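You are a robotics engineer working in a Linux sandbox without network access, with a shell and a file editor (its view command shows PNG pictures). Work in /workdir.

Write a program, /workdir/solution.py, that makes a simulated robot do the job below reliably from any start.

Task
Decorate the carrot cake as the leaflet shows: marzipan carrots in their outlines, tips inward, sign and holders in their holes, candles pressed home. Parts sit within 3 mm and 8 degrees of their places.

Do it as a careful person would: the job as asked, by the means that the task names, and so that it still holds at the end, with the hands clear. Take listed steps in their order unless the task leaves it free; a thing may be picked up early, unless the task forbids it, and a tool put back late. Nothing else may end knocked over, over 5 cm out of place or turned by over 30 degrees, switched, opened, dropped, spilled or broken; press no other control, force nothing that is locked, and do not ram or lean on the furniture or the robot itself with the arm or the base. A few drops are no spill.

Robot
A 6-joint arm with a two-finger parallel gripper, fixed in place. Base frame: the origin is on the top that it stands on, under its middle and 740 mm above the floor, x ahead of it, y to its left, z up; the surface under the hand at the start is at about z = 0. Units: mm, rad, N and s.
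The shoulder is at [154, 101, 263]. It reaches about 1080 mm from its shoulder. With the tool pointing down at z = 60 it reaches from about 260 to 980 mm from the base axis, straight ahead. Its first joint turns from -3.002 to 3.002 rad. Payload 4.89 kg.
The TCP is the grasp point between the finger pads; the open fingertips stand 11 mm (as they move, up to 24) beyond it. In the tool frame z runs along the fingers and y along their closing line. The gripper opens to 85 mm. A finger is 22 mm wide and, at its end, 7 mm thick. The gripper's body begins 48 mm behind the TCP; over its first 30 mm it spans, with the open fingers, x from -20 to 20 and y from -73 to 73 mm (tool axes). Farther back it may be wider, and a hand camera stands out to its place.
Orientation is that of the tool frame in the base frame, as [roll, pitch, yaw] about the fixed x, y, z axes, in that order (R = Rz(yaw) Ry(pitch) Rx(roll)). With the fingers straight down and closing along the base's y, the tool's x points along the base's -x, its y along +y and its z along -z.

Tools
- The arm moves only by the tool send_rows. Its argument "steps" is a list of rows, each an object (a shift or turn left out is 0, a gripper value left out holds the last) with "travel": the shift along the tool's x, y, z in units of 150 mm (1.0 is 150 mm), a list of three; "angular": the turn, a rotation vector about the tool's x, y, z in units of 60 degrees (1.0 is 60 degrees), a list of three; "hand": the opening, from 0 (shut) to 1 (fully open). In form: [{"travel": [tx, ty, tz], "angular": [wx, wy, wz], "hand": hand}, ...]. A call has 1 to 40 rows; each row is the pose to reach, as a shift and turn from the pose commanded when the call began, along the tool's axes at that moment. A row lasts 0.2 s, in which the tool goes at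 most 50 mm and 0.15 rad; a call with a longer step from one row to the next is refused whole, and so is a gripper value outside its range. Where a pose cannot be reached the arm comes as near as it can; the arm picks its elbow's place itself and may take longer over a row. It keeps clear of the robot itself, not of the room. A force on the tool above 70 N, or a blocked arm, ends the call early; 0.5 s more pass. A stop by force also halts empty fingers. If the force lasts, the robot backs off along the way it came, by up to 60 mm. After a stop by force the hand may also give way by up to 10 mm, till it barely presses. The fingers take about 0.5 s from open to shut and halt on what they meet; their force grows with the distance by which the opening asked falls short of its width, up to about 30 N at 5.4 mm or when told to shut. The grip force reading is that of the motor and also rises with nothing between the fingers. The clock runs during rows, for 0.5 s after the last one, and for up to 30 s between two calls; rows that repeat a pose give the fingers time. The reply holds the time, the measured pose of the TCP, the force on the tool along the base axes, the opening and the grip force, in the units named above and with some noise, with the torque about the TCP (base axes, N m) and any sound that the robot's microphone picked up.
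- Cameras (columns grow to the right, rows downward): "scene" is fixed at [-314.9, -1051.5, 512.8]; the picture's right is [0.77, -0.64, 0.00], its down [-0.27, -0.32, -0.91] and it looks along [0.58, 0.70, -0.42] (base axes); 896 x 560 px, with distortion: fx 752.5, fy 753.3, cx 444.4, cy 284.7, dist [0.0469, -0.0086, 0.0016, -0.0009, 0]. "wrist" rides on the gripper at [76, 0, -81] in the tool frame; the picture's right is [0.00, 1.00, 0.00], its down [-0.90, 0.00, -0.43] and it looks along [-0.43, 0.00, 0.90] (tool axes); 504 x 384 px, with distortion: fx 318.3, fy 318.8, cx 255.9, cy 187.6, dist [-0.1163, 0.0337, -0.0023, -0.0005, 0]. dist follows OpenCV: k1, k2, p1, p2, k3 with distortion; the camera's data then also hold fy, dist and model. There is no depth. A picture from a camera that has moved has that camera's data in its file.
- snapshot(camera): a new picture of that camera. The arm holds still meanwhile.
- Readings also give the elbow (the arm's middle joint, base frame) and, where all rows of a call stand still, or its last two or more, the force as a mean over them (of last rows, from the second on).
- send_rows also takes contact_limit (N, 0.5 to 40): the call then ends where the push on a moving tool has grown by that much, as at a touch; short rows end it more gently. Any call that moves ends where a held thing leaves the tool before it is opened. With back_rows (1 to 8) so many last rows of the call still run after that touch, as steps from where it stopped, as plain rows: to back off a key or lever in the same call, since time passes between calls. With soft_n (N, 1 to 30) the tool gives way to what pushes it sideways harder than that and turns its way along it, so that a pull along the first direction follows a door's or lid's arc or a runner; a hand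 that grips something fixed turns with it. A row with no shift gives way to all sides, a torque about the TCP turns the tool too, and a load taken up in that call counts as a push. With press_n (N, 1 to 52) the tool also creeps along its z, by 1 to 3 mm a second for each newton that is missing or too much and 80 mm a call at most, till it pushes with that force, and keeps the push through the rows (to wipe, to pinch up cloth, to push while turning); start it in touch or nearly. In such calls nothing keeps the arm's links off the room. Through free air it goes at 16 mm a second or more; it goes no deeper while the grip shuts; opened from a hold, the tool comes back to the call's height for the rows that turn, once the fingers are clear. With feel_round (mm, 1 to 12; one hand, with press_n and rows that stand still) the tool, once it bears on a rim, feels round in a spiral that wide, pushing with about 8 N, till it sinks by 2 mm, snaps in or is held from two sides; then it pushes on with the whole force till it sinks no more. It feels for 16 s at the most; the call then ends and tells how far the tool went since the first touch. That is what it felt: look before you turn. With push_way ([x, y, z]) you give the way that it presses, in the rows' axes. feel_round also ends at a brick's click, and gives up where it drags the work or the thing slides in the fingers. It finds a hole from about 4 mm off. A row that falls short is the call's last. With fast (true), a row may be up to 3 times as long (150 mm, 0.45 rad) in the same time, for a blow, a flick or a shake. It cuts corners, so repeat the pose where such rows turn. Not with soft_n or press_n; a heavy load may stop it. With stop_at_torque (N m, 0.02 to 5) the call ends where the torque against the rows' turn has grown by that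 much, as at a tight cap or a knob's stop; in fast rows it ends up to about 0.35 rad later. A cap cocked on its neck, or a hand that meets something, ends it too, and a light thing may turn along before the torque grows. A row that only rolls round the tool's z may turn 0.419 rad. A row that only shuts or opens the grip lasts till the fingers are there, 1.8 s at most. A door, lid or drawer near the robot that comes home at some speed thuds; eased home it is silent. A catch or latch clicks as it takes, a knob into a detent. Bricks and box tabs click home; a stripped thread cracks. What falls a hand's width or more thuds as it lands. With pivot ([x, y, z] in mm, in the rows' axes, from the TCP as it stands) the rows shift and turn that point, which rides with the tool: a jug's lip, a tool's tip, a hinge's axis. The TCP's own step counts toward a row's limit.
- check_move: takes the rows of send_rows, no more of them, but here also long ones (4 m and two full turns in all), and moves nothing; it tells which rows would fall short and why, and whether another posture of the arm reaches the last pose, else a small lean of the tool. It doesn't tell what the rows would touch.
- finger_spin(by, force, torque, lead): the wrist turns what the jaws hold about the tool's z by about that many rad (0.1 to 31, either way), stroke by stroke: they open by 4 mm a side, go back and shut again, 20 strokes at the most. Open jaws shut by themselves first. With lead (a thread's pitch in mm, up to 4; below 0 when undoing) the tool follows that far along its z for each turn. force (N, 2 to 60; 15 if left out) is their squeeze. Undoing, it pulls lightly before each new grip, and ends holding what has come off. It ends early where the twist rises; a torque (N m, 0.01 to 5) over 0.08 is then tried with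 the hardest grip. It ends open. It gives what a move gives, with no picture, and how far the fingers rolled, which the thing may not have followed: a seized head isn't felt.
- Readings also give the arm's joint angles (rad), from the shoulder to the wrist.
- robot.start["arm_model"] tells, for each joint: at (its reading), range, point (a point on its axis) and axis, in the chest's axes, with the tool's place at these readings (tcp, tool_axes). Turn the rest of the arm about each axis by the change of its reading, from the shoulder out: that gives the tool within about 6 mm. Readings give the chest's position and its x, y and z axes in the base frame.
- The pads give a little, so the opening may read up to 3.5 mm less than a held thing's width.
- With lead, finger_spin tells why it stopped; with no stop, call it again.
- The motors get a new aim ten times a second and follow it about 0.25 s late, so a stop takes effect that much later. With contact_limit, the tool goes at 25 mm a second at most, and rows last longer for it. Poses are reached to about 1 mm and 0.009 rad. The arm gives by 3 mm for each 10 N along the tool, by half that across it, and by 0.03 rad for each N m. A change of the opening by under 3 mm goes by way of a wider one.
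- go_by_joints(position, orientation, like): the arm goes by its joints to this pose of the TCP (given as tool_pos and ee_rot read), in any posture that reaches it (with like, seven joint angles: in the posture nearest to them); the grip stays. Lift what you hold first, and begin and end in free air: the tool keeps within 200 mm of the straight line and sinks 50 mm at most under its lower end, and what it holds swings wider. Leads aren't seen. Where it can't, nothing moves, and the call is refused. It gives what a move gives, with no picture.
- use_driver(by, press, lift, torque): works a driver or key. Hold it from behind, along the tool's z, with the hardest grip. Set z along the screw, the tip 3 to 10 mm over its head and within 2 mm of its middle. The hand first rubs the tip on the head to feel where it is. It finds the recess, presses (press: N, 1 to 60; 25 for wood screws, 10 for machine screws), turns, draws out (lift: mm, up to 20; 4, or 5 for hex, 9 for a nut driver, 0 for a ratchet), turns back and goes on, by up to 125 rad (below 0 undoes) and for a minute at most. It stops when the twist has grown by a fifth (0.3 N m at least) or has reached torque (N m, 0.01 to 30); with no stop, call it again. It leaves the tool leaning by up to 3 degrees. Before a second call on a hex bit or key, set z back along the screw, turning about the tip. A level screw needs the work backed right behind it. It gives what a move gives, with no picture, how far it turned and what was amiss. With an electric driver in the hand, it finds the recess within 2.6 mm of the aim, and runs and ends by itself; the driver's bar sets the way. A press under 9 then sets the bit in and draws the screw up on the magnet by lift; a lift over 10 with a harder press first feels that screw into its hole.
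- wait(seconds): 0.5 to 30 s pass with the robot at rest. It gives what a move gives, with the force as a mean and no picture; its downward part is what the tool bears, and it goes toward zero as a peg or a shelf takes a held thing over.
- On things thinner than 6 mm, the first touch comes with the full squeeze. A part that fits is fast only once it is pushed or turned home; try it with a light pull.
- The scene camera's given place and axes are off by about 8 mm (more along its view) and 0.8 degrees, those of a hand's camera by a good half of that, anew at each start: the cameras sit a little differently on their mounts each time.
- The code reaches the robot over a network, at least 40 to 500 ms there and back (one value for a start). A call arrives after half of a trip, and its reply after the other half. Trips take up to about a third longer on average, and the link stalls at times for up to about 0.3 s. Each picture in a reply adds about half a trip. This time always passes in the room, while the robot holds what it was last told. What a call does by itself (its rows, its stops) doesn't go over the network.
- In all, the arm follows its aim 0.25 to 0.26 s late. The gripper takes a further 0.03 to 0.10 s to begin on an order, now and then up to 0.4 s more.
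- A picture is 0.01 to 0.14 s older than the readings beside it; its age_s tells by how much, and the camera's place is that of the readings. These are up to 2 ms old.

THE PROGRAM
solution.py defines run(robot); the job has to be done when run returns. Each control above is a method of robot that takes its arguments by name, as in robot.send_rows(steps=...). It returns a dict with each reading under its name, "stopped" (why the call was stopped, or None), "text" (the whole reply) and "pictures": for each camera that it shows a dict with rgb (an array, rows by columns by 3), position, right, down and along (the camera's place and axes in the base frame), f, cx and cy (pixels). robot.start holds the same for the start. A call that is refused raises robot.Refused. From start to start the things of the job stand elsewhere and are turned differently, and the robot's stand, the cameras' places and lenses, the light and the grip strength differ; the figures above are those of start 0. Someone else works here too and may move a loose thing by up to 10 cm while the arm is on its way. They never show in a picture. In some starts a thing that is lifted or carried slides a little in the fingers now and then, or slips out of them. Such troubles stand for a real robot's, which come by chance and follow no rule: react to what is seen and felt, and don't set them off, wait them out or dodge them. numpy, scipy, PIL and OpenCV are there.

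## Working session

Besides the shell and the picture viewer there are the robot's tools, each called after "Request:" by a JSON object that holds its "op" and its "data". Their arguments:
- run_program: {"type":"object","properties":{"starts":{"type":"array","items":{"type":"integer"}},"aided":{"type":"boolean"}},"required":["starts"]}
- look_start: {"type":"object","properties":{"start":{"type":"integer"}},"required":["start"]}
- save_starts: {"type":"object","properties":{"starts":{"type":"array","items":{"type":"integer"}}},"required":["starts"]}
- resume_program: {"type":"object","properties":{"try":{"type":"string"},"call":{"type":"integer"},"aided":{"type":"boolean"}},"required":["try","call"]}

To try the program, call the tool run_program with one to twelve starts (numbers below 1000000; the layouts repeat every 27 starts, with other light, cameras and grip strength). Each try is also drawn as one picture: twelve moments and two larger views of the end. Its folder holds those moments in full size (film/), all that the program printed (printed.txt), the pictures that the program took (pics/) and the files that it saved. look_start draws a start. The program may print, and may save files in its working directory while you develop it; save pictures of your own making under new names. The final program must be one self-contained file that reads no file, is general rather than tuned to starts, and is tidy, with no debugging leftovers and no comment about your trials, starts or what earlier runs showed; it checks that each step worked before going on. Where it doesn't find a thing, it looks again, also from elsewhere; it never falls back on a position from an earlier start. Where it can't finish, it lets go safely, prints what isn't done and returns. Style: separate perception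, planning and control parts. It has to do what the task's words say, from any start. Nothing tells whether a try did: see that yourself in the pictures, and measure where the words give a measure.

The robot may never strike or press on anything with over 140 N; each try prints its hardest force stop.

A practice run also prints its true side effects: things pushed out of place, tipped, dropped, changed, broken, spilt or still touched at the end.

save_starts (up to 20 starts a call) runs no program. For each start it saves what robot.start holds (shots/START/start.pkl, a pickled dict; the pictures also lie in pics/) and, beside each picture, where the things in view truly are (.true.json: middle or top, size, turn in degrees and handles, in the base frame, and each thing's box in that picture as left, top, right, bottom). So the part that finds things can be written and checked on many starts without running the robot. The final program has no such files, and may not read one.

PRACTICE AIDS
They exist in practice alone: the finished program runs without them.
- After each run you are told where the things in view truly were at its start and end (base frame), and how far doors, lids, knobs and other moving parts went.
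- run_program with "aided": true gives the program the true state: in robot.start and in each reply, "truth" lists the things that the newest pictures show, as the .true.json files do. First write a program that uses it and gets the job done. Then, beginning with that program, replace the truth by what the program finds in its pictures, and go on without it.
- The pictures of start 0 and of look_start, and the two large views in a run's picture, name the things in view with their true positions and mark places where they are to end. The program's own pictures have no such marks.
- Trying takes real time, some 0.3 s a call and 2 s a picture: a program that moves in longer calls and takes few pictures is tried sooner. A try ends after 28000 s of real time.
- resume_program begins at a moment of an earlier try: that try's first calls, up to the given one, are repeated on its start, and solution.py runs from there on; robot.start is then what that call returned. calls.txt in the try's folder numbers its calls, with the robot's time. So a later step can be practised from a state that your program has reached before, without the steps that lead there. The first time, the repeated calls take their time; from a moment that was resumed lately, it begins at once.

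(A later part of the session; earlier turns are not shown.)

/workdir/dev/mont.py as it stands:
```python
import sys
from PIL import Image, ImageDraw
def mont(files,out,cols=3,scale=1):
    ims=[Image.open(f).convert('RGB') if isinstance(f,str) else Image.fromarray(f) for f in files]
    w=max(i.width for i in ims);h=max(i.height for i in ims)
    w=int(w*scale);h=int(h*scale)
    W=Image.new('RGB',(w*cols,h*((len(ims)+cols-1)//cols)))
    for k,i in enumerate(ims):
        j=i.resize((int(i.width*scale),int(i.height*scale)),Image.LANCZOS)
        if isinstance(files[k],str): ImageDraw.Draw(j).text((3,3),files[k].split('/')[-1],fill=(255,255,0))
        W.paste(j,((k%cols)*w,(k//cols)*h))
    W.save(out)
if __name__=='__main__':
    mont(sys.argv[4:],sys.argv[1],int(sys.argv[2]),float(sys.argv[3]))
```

Request:
{"op": "run_program", "data": {"starts": [2,3,5,6,9,10,11,12,13,14,18,20], "aided": true}}

```text
start 2: the program ran to its end; ended at 91 s after 82 calls; force stops 0; side effects: none; picture: runs/011_start2/film.png
truly, at the start (base frame, mm): carrot cake middle [266.0, -412.0, 46.0], turned 12.0 degrees; candle holder middle [339.0, -701.0, 17.0], turned 180.0 degrees; candle holder middle [152.0, -462.0, 17.0], turned -58.0 degrees; candle holder middle [451.0, -561.0, 18.0], turned 168.0 degrees; candle holder middle [434.0, -456.0, 18.0], turned -84.0 degrees; marzipan carrot middle [186.0, -214.0, 17.0], turned 172.0 degrees; marzipan carrot middle [396.0, -138.0, 7.0], turned -5.0 degrees; marzipan carrot middle [301.0, -214.0, 17.0], turned 47.0 degrees; birthday sign middle [409.0, -240.0, 48.0], turned -90.0 degrees; birthday candle middle [207.0, -630.0, 41.0], turned 90.0 degrees; birthday candle middle [262.0, -630.0, 41.0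], turned 90.0 degrees; birthday candle middle [317.0, -630.0, 41.0], turned 90.0 degrees; birthday candle middle [372.0, -630.0, 41.0], turned 90.0 degrees; cake board middle [312.0, -420.0, 16.0], turned -90.0 degrees
truly, at the end (base frame, mm): carrot cake middle [266.0, -412.0, 46.0], turned 12.0 degrees; candle holder middle [339.0, -701.0, 17.0], turned 180.0 degrees; candle holder middle [152.0, -462.0, 17.0], turned -58.0 degrees; candle holder middle [451.0, -561.0, 18.0], turned 168.0 degrees; candle holder middle [434.0, -456.0, 18.0], turned -84.0 degrees; marzipan carrot middle [186.0, -214.0, 17.0], turned 172.0 degrees; marzipan carrot middle [396.0, -138.0, 7.0], turned -5.0 degrees; marzipan carrot middle [301.0, -214.0, 17.0], turned 47.0 degrees; birthday sign middle [409.0, -240.0, 48.0], turned -90.0 degrees; birthday candle middle [207.0, -630.0, 41.0], turned 90.0 degrees; birthday candle middle [262.0, -630.0, 41.0], turned 90.0 degrees; birthday candle middle [317.0, -630.0, 41.0], turned 90.0 degrees; birthday candle middle [372.0, -630.0, 41.0], turned 90.0 degrees; leaflet middle [572.0, -420.0, 133.0], turned -90.0 degrees; cake board middle [312.0, -420.0, 16.0], turned -90.0 degrees

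start 3: the program ran to its end; ended at 88 s after 81 calls; force stops 0; side effects: none; picture: runs/011_start3/film.png
truly, at the start (base frame, mm): carrot cake middle [534.0, -142.0, 46.0], turned -43.0 degrees; candle holder middle [560.0, -400.0, 12.0], turned -54.0 degrees; candle holder middle [763.0, -195.0, 18.0], turned 41.0 degrees; candle holder middle [715.0, -206.0, 18.0], turned -123.0 degrees; candle holder middle [697.0, -312.0, 8.0], turned 132.0 degrees; marzipan carrot middle [378.0, -268.0, 7.0], turned 143.0 degrees; marzipan carrot middle [257.0, -197.0, 7.0], turned 32.0 degrees; marzipan carrot middle [334.0, -20.0, 17.0], turned 80.0 degrees; birthday sign middle [459.0, 48.0, 48.0], turned -45.0 degrees; birthday candle middle [592.0, -370.0, 41.0], turned 135.0 degrees; birthday candle middle [631.0, -331.0, 41.0], turned 135.0 degrees; birthday candle middle [670.0, -292.0, 41.0], turned 135.0 degrees; birthday candle middle [709.0, -253.0, 41.0], turned 135.0 degrees; cake board middle [518.0, -147.0, 16.0], turned -45.0 degrees
truly, at the end (base frame, mm): carrot cake middle [534.0, -142.0, 46.0], turned -43.0 degrees; candle holder middle [560.0, -400.0, 12.0], turned -54.0 degrees; candle holder middle [763.0, -195.0, 18.0], turned 41.0 degrees; candle holder middle [715.0, -206.0, 18.0], turned -123.0 degrees; candle holder middle [697.0, -312.0, 8.0], turned 132.0 degrees; marzipan carrot middle [378.0, -268.0, 7.0], turned 143.0 degrees; marzipan carrot middle [257.0, -197.0, 7.0], turned 32.0 degrees; marzipan carrot middle [334.0, -20.0, 17.0], turned 80.0 degrees; birthday sign middle [459.0, 48.0, 48.0], turned -45.0 degrees; birthday candle middle [592.0, -370.0, 41.0], turned 135.0 degrees; birthday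 candle middle [631.0, -331.0, 41.0], turned 135.0 degrees; birthday candle middle [670.0, -292.0, 41.0], turned 135.0 degrees; birthday candle middle [709.0, -253.0, 41.0], turned 135.0 degrees; leaflet middle [672.0, 70.0, 133.0], turned -45.0 degrees; cake board middle [518.0, -147.0, 16.0], turned -45.0 degrees

start 5: the program ran to its end; ended at 102 s after 81 calls; force stops 0; side effects: none; picture: runs/011_start5/film.png
truly, at the start (base frame, mm): carrot cake middle [312.0, -420.0, 46.0], turned -90.0 degrees; candle holder middle [383.0, -799.0, 8.0], turned -152.0 degrees; candle holder middle [153.0, -564.0, 8.0], turned -7.0 degrees; candle holder middle [101.0, -544.0, 8.0], turned 125.0 degrees; candle holder middle [263.0, -532.0, 18.0], turned 1.0 degrees; marzipan carrot middle [320.0, -178.0, 13.0], turned 138.0 degrees; marzipan carrot middle [401.0, -102.0, 7.0], turned 165.0 degrees; marzipan carrot middle [171.0, -363.0, 17.0], turned -17.0 degrees; birthday sign middle [409.0, -240.0, 48.0], turned -90.0 degrees; birthday candle middle [207.0, -630.0, 41.0], turned 90.0 degrees; birthday candle middle [262.0, -630.0, 41.0], turned 90.0 degrees; birthday candle middle [317.0, -630.0, 41.0], turned 90.0 degrees; birthday candle middle [372.0, -630.0, 41.0], turned 90.0 degrees; cake board middle [312.0, -420.0, 16.0], turned -90.0 degrees
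truly, at the end (base frame, mm): carrot cake middle [312.0, -420.0, 46.0], turned -90.0 degrees; candle holder middle [383.0, -799.0, 8.0], turned -152.0 degrees; candle holder middle [153.0, -564.0, 8.0], turned -7.0 degrees; candle holder middle [101.0, -544.0, 8.0], turned 125.0 degrees; candle holder middle [263.0, -532.0, 18.0], turned 1.0 degrees; marzipan carrot middle [320.0, -178.0, 13.0], turned 138.0 degrees; marzipan carrot middle [401.0, -102.0, 7.0], turned 165.0 degrees; marzipan carrot middle [171.0, -363.0, 17.0], turned -17.0 degrees; birthday sign middle [409.0, -240.0, 48.0], turned -90.0 degrees; birthday candle middle [207.0, -630.0, 41.0], turned 90.0 degrees; birthday candle middle [262.0, -630.0, 41.0], turned 90.0 degrees; birthday candle middle [317.0, -630.0, 41.0], turned 90.0 degrees; birthday candle middle [372.0, -630.0, 41.0], turned 90.0 degrees; cake board middle [312.0, -420.0, 16.0], turned -90.0 degrees; leaflet middle [572.0, -420.0, 133.0], turned -90.0 degrees

start 6: the program ran to its end; ended at 76 s after 82 calls; force stops 0; side effects: none; picture: runs/011_start6/film.png
truly, at the start (base frame, mm): carrot cake middle [262.0, -470.0, 46.0], turned -90.0 degrees; candle holder middle [94.0, -730.0, 8.0], turned -22.0 degrees; candle holder middle [382.0, -666.0, 18.0], turned 75.0 degrees; candle holder middle [310.0, -813.0, 17.0], turned -125.0 degrees; candle holder middle [123.0, -537.0, 18.0], turned 74.0 degrees; marzipan carrot middle [100.0, -423.0, 11.0], turned -126.0 degrees; marzipan carrot middle [171.0, -263.0, 17.0], turned -174.0 degrees; marzipan carrot middle [252.0, -301.0, 17.0], turned -115.0 degrees; birthday sign middle [359.0, -290.0, 48.0], turned -90.0 degrees; birthday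 candle middle [157.0, -680.0, 41.0], turned 90.0 degrees; birthday candle middle [212.0, -680.0, 41.0], turned 90.0 degrees; birthday candle middle [267.0, -680.0, 41.0], turned 90.0 degrees; birthday candle middle [322.0, -680.0, 41.0], turned 90.0 degrees; leaflet middle [525.0, -468.0, 133.0], turned -89.0 degrees; cake board middle [262.0, -470.0, 16.0], turned -90.0 degrees
truly, at the end (base frame, mm): carrot cake middle [262.0, -470.0, 46.0], turned -90.0 degrees; candle holder middle [94.0, -730.0, 8.0], turned -22.0 degrees; candle holder middle [382.0, -666.0, 18.0], turned 75.0 degrees; candle holder middle [310.0, -813.0, 17.0], turned -125.0 degrees; candle holder middle [123.0, -537.0, 18.0], turned 74.0 degrees; marzipan carrot middle [100.0, -423.0, 11.0], turned -126.0 degrees; marzipan carrot middle [171.0, -263.0, 17.0], turned -174.0 degrees; marzipan carrot middle [252.0, -301.0, 17.0], turned -115.0 degrees; birthday sign middle [359.0, -290.0, 48.0], turned -90.0 degrees; birthday candle middle [157.0, -680.0, 41.0], turned 90.0 degrees; birthday candle middle [212.0, -680.0, 41.0], turned 90.0 degrees; birthday candle middle [267.0, -680.0, 41.0], turned 90.0 degrees; birthday candle middle [322.0, -680.0, 41.0], turned 90.0 degrees; leaflet middle [525.0, -468.0, 133.0], turned -89.0 degrees; cake board middle [262.0, -470.0, 16.0], turned -90.0 degrees

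start 9: the program ran to its end; ended at 96 s after 86 calls; force stops 0; side effects: none; picture: runs/011_start9/film.png
truly, at the start (base frame, mm): carrot cake middle [100.0, -450.0, 46.0], turned 7.0 degrees; candle holder middle [159.0, -639.0, 18.0], turned 79.0 degrees; candle holder middle [24.0, -579.0, 17.0], turned 33.0 degrees; candle holder middle [215.0, -707.0, 10.0], turned -25.0 degrees; candle holder middle [345.0, -316.0, 18.0], turned -161.0 degrees; marzipan carrot middle [62.0, -305.0, 17.0], turned -151.0 degrees; marzipan carrot middle [327.0, -485.0, 17.0], turned -133.0 degrees; marzipan carrot middle [262.0, -571.0, 17.0], turned 100.0 degrees; birthday sign middle [301.0, -282.0, 48.0], turned -89.0 degrees; birthday candle middle [108.0, -676.0, 41.0], turned 91.0 degrees; birthday candle middle [163.0, -675.0, 41.0], turned 91.0 degrees; birthday candle middle [218.0, -674.0, 41.0], turned 91.0 degrees; birthday candle middle [273.0, -673.0, 41.0], turned 91.0 degrees; cake board middle [208.0, -464.0, 16.0], turned -89.0 degrees
truly, at the end (base frame, mm): carrot cake middle [100.0, -450.0, 46.0], turned 7.0 degrees; candle holder middle [159.0, -639.0, 18.0], turned 79.0 degrees; candle holder middle [24.0, -579.0, 17.0], turned 33.0 degrees; candle holder middle [215.0, -707.0, 10.0], turned -25.0 degrees; candle holder middle [345.0, -316.0, 18.0], turned -161.0 degrees; marzipan carrot middle [62.0, -305.0, 17.0], turned -151.0 degrees; marzipan carrot middle [327.0, -485.0, 17.0], turned -133.0 degrees; marzipan carrot middle [262.0, -571.0, 17.0], turned 100.0 degrees; birthday sign middle [301.0, -282.0, 48.0], turned -89.0 degrees; birthday candle middle [108.0, -676.0, 41.0], turned 91.0 degrees; birthday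 candle middle [163.0, -675.0, 41.0], turned 91.0 degrees; birthday candle middle [218.0, -674.0, 41.0], turned 91.0 degrees; birthday candle middle [273.0, -673.0, 41.0], turned 91.0 degrees; cake board middle [208.0, -464.0, 16.0], turned -89.0 degrees; leaflet middle [472.0, -470.0, 133.0], turned -90.0 degrees

start 10: the program ran to its end; ended at 75 s after 83 calls; force stops 0; side effects: none; picture: runs/011_start10/film.png
truly, at the start (base frame, mm): carrot cake middle [140.0, -344.0, 44.0], turned 98.0 degrees; candle holder middle [362.0, -636.0, 17.0], turned -29.0 degrees; candle holder middle [422.0, -581.0, 18.0], turned 151.0 degrees; candle holder middle [368.0, -428.0, 18.0], turned -180.0 degrees; candle holder middle [311.0, -312.0, 18.0], turned 0.0 degrees; marzipan carrot middle [422.0, -349.0, 17.0], turned 42.0 degrees; marzipan carrot middle [330.0, -467.0, 17.0], turned 115.0 degrees; marzipan carrot middle [390.0, -281.0, 17.0], turned -48.0 degrees; birthday sign middle [409.0, -190.0, 48.0], turned -90.0 degrees; birthday candle middle [207.0, -580.0, 41.0], turned 90.0 degrees; birthday candle middle [262.0, -580.0, 41.0], turned 90.0 degrees; birthday candle middle [317.0, -580.0, 41.0], turned 90.0 degrees; birthday candle middle [372.0, -580.0, 41.0], turned 90.0 degrees; cake board middle [312.0, -370.0, 16.0], turned -90.0 degrees; leaflet middle [572.0, -370.0, 133.0], turned -90.0 degrees
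truly, at the end (base frame, mm): carrot cake middle [140.0, -344.0, 44.0], turned 98.0 degrees; candle holder middle [362.0, -636.0, 17.0], turned -29.0 degrees; candle holder middle [422.0, -581.0, 18.0], turned 151.0 degrees; candle holder middle [368.0, -428.0, 18.0], turned -180.0 degrees; candle holder middle [311.0, -312.0, 18.0], turned 0.0 degrees; marzipan carrot middle [422.0, -349.0, 17.0], turned 42.0 degrees; marzipan carrot middle [330.0, -467.0, 17.0], turned 115.0 degrees; marzipan carrot middle [390.0, -281.0, 17.0], turned -48.0 degrees; birthday sign middle [409.0, -190.0, 48.0], turned -90.0 degrees; birthday candle middle [207.0, -580.0, 41.0], turned 90.0 degrees; birthday candle middle [262.0, -580.0, 41.0], turned 90.0 degrees; birthday candle middle [317.0, -580.0, 41.0], turned 90.0 degrees; birthday candle middle [372.0, -580.0, 41.0], turned 90.0 degrees; cake board middle [312.0, -370.0, 16.0], turned -90.0 degrees; leaflet middle [572.0, -370.0, 133.0], turned -90.0 degrees

start 11: the program ran to its end; ended at 77 s after 81 calls; force stops 0; side effects: none; picture: runs/011_start11/film.png
truly, at the start (base frame, mm): carrot cake middle [447.0, -218.0, 46.0], turned -45.0 degrees; candle holder middle [284.0, -121.0, 19.0], turned -37.0 degrees; candle holder middle [537.0, -117.0, 18.0], turned 4.0 degrees; candle holder middle [705.0, -452.0, 8.0], turned 75.0 degrees; candle holder middle [317.0, -352.0, 17.0], turned -171.0 degrees; marzipan carrot middle [401.0, -423.0, 7.0], turned 2.0 degrees; marzipan carrot middle [342.0, -313.0, 17.0], turned 133.0 degrees; birthday sign middle [388.0, -22.0, 48.0], turned -45.0 degrees; birthday candle middle [521.0, -441.0, 41.0], turned 135.0 degrees; birthday candle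 middle [560.0, -402.0, 41.0], turned 135.0 degrees; birthday candle middle [599.0, -363.0, 41.0], turned 135.0 degrees; birthday candle middle [638.0, -324.0, 41.0], turned 135.0 degrees; cake board middle [447.0, -218.0, 16.0], turned -45.0 degrees; leaflet middle [631.0, -34.0, 133.0], turned -45.0 degrees
truly, at the end (base frame, mm): carrot cake middle [447.0, -218.0, 46.0], turned -45.0 degrees; candle holder middle [284.0, -121.0, 19.0], turned -37.0 degrees; candle holder middle [537.0, -117.0, 18.0], turned 4.0 degrees; candle holder middle [705.0, -452.0, 8.0], turned 75.0 degrees; candle holder middle [317.0, -352.0, 17.0], turned -171.0 degrees; marzipan carrot middle [401.0, -423.0, 7.0], turned 2.0 degrees; marzipan carrot middle [342.0, -313.0, 17.0], turned 133.0 degrees; marzipan carrot middle [313.0, -28.0, 17.0], turned 58.0 degrees; birthday sign middle [388.0, -22.0, 48.0], turned -45.0 degrees; birthday candle middle [521.0, -441.0, 41.0], turned 135.0 degrees; birthday candle middle [560.0, -402.0, 41.0], turned 135.0 degrees; birthday candle middle [599.0, -363.0, 41.0], turned 135.0 degrees; birthday candle middle [638.0, -324.0, 41.0], turned 135.0 degrees; cake board middle [447.0, -218.0, 16.0], turned -45.0 degrees; leaflet middle [631.0, -34.0, 133.0], turned -45.0 degrees

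start 12: the program ran to its end; ended at 96 s after 83 calls; force stops 0; side effects: none; picture: runs/011_start12/film.png
truly, at the start (base frame, mm): carrot cake middle [530.0, -138.0, 44.0], turned -170.0 degrees; candle holder middle [289.0, -123.0, 17.0], turned 48.0 degrees; candle holder middle [119.0, -392.0, 8.0], turned 116.0 degrees; candle holder middle [469.0, -309.0, 18.0], turned -128.0 degrees; candle holder middle [214.0, -377.0, 8.0], turned -170.0 degrees; marzipan carrot middle [780.0, -437.0, 7.0], turned -11.0 degrees; marzipan carrot middle [772.0, -201.0, 7.0], turned -139.0 degrees; marzipan carrot middle [588.0, -434.0, 17.0], turned 20.0 degrees; birthday sign middle [660.0, -409.0, 48.0], turned -180.0 degrees; birthday candle middle [270.0, -207.0, 41.0], turned 0.0 degrees; birthday candle middle [270.0, -262.0, 41.0], turned 0.0 degrees; birthday candle middle [270.0, -317.0, 41.0], turned 0.0 degrees; birthday candle middle [270.0, -372.0, 41.0], turned 0.0 degrees; cake board middle [480.0, -312.0, 16.0], turned -180.0 degrees; leaflet middle [480.0, -572.0, 133.0], turned 180.0 degrees
truly, at the end (base frame, mm): carrot cake middle [530.0, -138.0, 44.0], turned -170.0 degrees; candle holder middle [289.0, -123.0, 17.0], turned 48.0 degrees; candle holder middle [119.0, -392.0, 8.0], turned 116.0 degrees; candle holder middle [469.0, -309.0, 18.0], turned -128.0 degrees; candle holder middle [214.0, -377.0, 8.0], turned -170.0 degrees; marzipan carrot middle [780.0, -437.0, 7.0], turned -11.0 degrees; marzipan carrot middle [772.0, -201.0, 7.0], turned -139.0 degrees; marzipan carrot middle [588.0, -434.0, 17.0], turned 20.0 degrees; birthday sign middle [660.0, -409.0, 48.0], turned -180.0 degrees; birthday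 candle middle [270.0, -207.0, 41.0], turned 0.0 degrees; birthday candle middle [270.0, -262.0, 41.0], turned 0.0 degrees; birthday candle middle [270.0, -317.0, 41.0], turned 0.0 degrees; birthday candle middle [270.0, -372.0, 41.0], turned 0.0 degrees; cake board middle [480.0, -312.0, 16.0], turned -180.0 degrees; leaflet middle [480.0, -572.0, 133.0], turned 180.0 degrees

start 13: the program ran to its end; ended at 89 s after 84 calls; force stops 0; side effects: none; picture: runs/011_start13/film.png
truly, at the start (base frame, mm): carrot cake middle [560.0, 119.0, 46.0], turned -135.0 degrees; candle holder middle [310.0, -22.0, 17.0], turned -128.0 degrees; candle holder middle [474.0, 237.0, 18.0], turned -157.0 degrees; candle holder middle [463.0, -154.0, 17.0], turned -102.0 degrees; candle holder middle [194.0, 62.0, 8.0], turned 122.0 degrees; marzipan carrot middle [777.0, 282.0, 7.0], turned 55.0 degrees; marzipan carrot middle [507.0, 415.0, 7.0], turned 84.0 degrees; marzipan carrot middle [595.0, 294.0, 17.0], turned 84.0 degrees; birthday sign middle [756.0, 178.0, 48.0], turned -135.0 degrees; birthday candle middle [337.0, 45.0, 41.0], turned 45.0 degrees; birthday candle middle [376.0, 6.0, 41.0], turned 45.0 degrees; birthday candle middle [415.0, -33.0, 41.0], turned 45.0 degrees; birthday candle middle [454.0, -72.0, 41.0], turned 45.0 degrees; cake board middle [560.0, 119.0, 16.0], turned -135.0 degrees; leaflet middle [744.0, -65.0, 133.0], turned -135.0 degrees
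truly, at the end (base frame, mm): carrot cake middle [560.0, 119.0, 46.0], turned -135.0 degrees; candle holder middle [310.0, -22.0, 17.0], turned -128.0 degrees; candle holder middle [474.0, 237.0, 18.0], turned -157.0 degrees; candle holder middle [463.0, -154.0, 17.0], turned -102.0 degrees; marzipan carrot middle [777.0, 282.0, 7.0], turned 55.0 degrees; marzipan carrot middle [507.0, 415.0, 7.0], turned 84.0 degrees; marzipan carrot middle [595.0, 294.0, 17.0], turned 84.0 degrees; birthday sign middle [756.0, 178.0, 48.0], turned -135.0 degrees; birthday candle middle [337.0, 45.0, 41.0], turned 45.0 degrees; birthday candle middle [376.0, 6.0, 41.0], turned 45.0 degrees; birthday candle middle [415.0, -33.0, 41.0], turned 45.0 degrees; birthday candle middle [454.0, -72.0, 41.0], turned 45.0 degrees; cake board middle [560.0, 119.0, 16.0], turned -135.0 degrees

start 14: the program ran to its end; ended at 78 s after 81 calls; force stops 0; side effects: none; picture: runs/011_start14/film.png
truly, at the start (base frame, mm): carrot cake middle [312.0, -420.0, 46.0], turned -90.0 degrees; candle holder middle [287.0, -602.0, 18.0], turned -109.0 degrees; candle holder middle [382.0, -750.0, 8.0], turned 61.0 degrees; candle holder middle [442.0, -335.0, 18.0], turned 110.0 degrees; candle holder middle [181.0, -458.0, 18.0], turned -179.0 degrees; marzipan carrot middle [66.0, -251.0, 7.0], turned -110.0 degrees; marzipan carrot middle [88.0, -474.0, 7.0], turned -43.0 degrees; marzipan carrot middle [251.0, -234.0, 17.0], turned 60.0 degrees; birthday sign middle [409.0, -240.0, 48.0], turned -90.0 degrees; birthday candle middle [207.0, -630.0, 41.0], turned 90.0 degrees; birthday candle middle [262.0, -630.0, 41.0], turned 90.0 degrees; birthday candle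 middle [317.0, -630.0, 41.0], turned 90.0 degrees; birthday candle middle [372.0, -630.0, 41.0], turned 90.0 degrees; cake board middle [312.0, -420.0, 16.0], turned -90.0 degrees
truly, at the end (base frame, mm): carrot cake middle [312.0, -420.0, 46.0], turned -90.0 degrees; candle holder middle [287.0, -602.0, 18.0], turned -109.0 degrees; candle holder middle [382.0, -750.0, 8.0], turned 61.0 degrees; candle holder middle [442.0, -335.0, 18.0], turned 110.0 degrees; candle holder middle [181.0, -458.0, 18.0], turned -179.0 degrees; marzipan carrot middle [66.0, -251.0, 7.0], turned -110.0 degrees; marzipan carrot middle [88.0, -474.0, 7.0], turned -43.0 degrees; marzipan carrot middle [251.0, -234.0, 17.0], turned 60.0 degrees; birthday sign middle [409.0, -240.0, 48.0], turned -90.0 degrees; birthday candle middle [207.0, -630.0, 41.0], turned 90.0 degrees; birthday candle middle [262.0, -630.0, 41.0], turned 90.0 degrees; birthday candle middle [317.0, -630.0, 41.0], turned 90.0 degrees; birthday candle middle [372.0, -630.0, 41.0], turned 90.0 degrees; cake board middle [312.0, -420.0, 16.0], turned -90.0 degrees; leaflet middle [572.0, -420.0, 133.0], turned -90.0 degrees

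start 18: the program ran to its end; ended at 99 s after 81 calls; force stops 0; side effects: none; picture: runs/011_start18/film.png
truly, at the start (base frame, mm): carrot cake middle [312.0, -420.0, 46.0], turned -90.0 degrees; candle holder middle [167.0, -516.0, 18.0], turned -107.0 degrees; candle holder middle [406.0, -606.0, 18.0], turned -104.0 degrees; candle holder middle [335.0, -289.0, 18.0], turned 93.0 degrees; candle holder middle [446.0, -647.0, 18.0], turned 124.0 degrees; marzipan carrot middle [154.0, -229.0, 7.0], turned 89.0 degrees; marzipan carrot middle [440.0, -233.0, 17.0], turned 92.0 degrees; marzipan carrot middle [182.0, -278.0, 17.0], turned 172.0 degrees; birthday sign middle [409.0, -240.0, 48.0], turned -90.0 degrees; birthday candle middle [207.0, -630.0, 41.0], turned 90.0 degrees; birthday candle middle [262.0, -630.0, 41.0], turned 90.0 degrees; birthday candle middle [317.0, -630.0, 41.0], turned 90.0 degrees; birthday candle middle [372.0, -630.0, 41.0], turned 90.0 degrees; leaflet middle [572.0, -420.0, 133.0], turned -90.0 degrees
truly, at the end (base frame, mm): carrot cake middle [312.0, -420.0, 46.0], turned -90.0 degrees; candle holder middle [167.0, -516.0, 18.0], turned -107.0 degrees; candle holder middle [406.0, -606.0, 18.0], turned -104.0 degrees; candle holder middle [446.0, -647.0, 18.0], turned 124.0 degrees; marzipan carrot middle [154.0, -229.0, 7.0], turned 89.0 degrees; marzipan carrot middle [440.0, -233.0, 17.0], turned 92.0 degrees; marzipan carrot middle [182.0, -278.0, 17.0], turned 172.0 degrees; birthday sign middle [409.0, -240.0, 48.0], turned -90.0 degrees; birthday candle middle [207.0, -630.0, 41.0], turned 90.0 degrees; birthday candle middle [262.0, -630.0, 41.0], turned 90.0 degrees;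 birthday candle middle [317.0, -630.0, 41.0], turned 90.0 degrees; birthday candle middle [372.0, -630.0, 41.0], turned 90.0 degrees; leaflet middle [572.0, -420.0, 133.0], turned -90.0 degrees; cake board middle [312.0, -420.0, 16.0], turned -90.0 degrees

start 20: the program ran to its end; ended at 76 s after 81 calls; force stops 0; side effects: none; picture: runs/011_start20/film.png
truly, at the start (base frame, mm): carrot cake middle [262.0, -470.0, 46.0], turned -90.0 degrees; candle holder middle [107.0, -387.0, 11.0], turned -135.0 degrees; candle holder middle [220.0, -778.0, 17.0], turned -66.0 degrees; candle holder middle [-6.0, -526.0, 8.0], turned 83.0 degrees; candle holder middle [55.0, -614.0, 17.0], turned 168.0 degrees; marzipan carrot middle [267.0, -330.0, 17.0], turned -85.0 degrees; marzipan carrot middle [93.0, -305.0, 5.0], turned -105.0 degrees; marzipan carrot middle [105.0, -447.0, 13.0], turned -132.0 degrees; birthday sign middle [359.0, -290.0, 48.0], turned -90.0 degrees; birthday candle middle [157.0, -680.0, 41.0], turned 90.0 degrees; birthday candle middle [212.0, -680.0, 41.0], turned 90.0 degrees; birthday candle middle [267.0, -680.0, 41.0], turned 90.0 degrees; birthday candle middle [322.0, -680.0, 41.0], turned 90.0 degrees; leaflet middle [522.0, -470.0, 133.0], turned -90.0 degrees; cake board middle [262.0, -470.0, 16.0], turned -90.0 degrees
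truly, at the end (base frame, mm): carrot cake middle [262.0, -470.0, 46.0], turned -90.0 degrees; candle holder middle [107.0, -387.0, 11.0], turned -135.0 degrees; candle holder middle [220.0, -778.0, 17.0], turned -66.0 degrees; candle holder middle [-6.0, -526.0, 8.0], turned 83.0 degrees; candle holder middle [55.0, -614.0, 17.0], turned 168.0 degrees; marzipan carrot middle [267.0, -330.0, 17.0], turned -85.0 degrees; marzipan carrot middle [93.0, -305.0, 5.0], turned -105.0 degrees; marzipan carrot middle [105.0, -447.0, 13.0], turned -132.0 degrees; birthday sign middle [359.0, -290.0, 48.0], turned -90.0 degrees; birthday candle middle [157.0, -680.0, 41.0], turned 90.0 degrees; birthday candle middle [212.0, -680.0, 41.0], turned 90.0 degrees; birthday candle middle [267.0, -680.0, 41.0], turned 90.0 degrees; birthday candle middle [322.0, -680.0, 41.0], turned 90.0 degrees; cake board middle [262.0, -470.0, 16.0], turned -90.0 degrees; leaflet middle [522.0, -470.0, 133.0], turned -90.0 degrees
```

```bash
cd /workdir; for d in runs/011*; do echo $d $(grep -v '#' $d/log.txt); grep -c 'fall short' $d/log.txt; done; python3 dev/mont.py pics/a.png 4 0.8 $(ls runs/010_start1/pics/*wrist.png | sed -n 2,17p)
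```

```text
runs/011_start10 board [ 300. -390.] known 9 real 135 cpu 10
0
runs/011_start11 board [ 455. -240.] known 9 real 136 cpu 9
0
runs/011_start12 board [ 490. -325.] known 9 real 158 cpu 9
0
runs/011_start13 board [570. 120.] known 9 real 148 cpu 10
1
runs/011_start14 board [ 305. -425.] known 9 real 141 cpu 9
0
runs/011_start18 board [ 305. -450.] known 9 real 153 cpu 9
0
runs/011_start2 board [ 305. -450.] known 9 real 153 cpu 10
0
runs/011_start20 board [ 215. -500.] known 9 real 135 cpu 9
0
runs/011_start3 board [ 515. -185.] known 9 real 140 cpu 10
0
runs/011_start5 board [ 290. -420.] known 9 real 148 cpu 10
0
runs/011_start6 board [ 260. -480.] known 9 real 140 cpu 9
0
runs/011_start9 board [ 175. -500.] known 9 real 156 cpu 9
0
```

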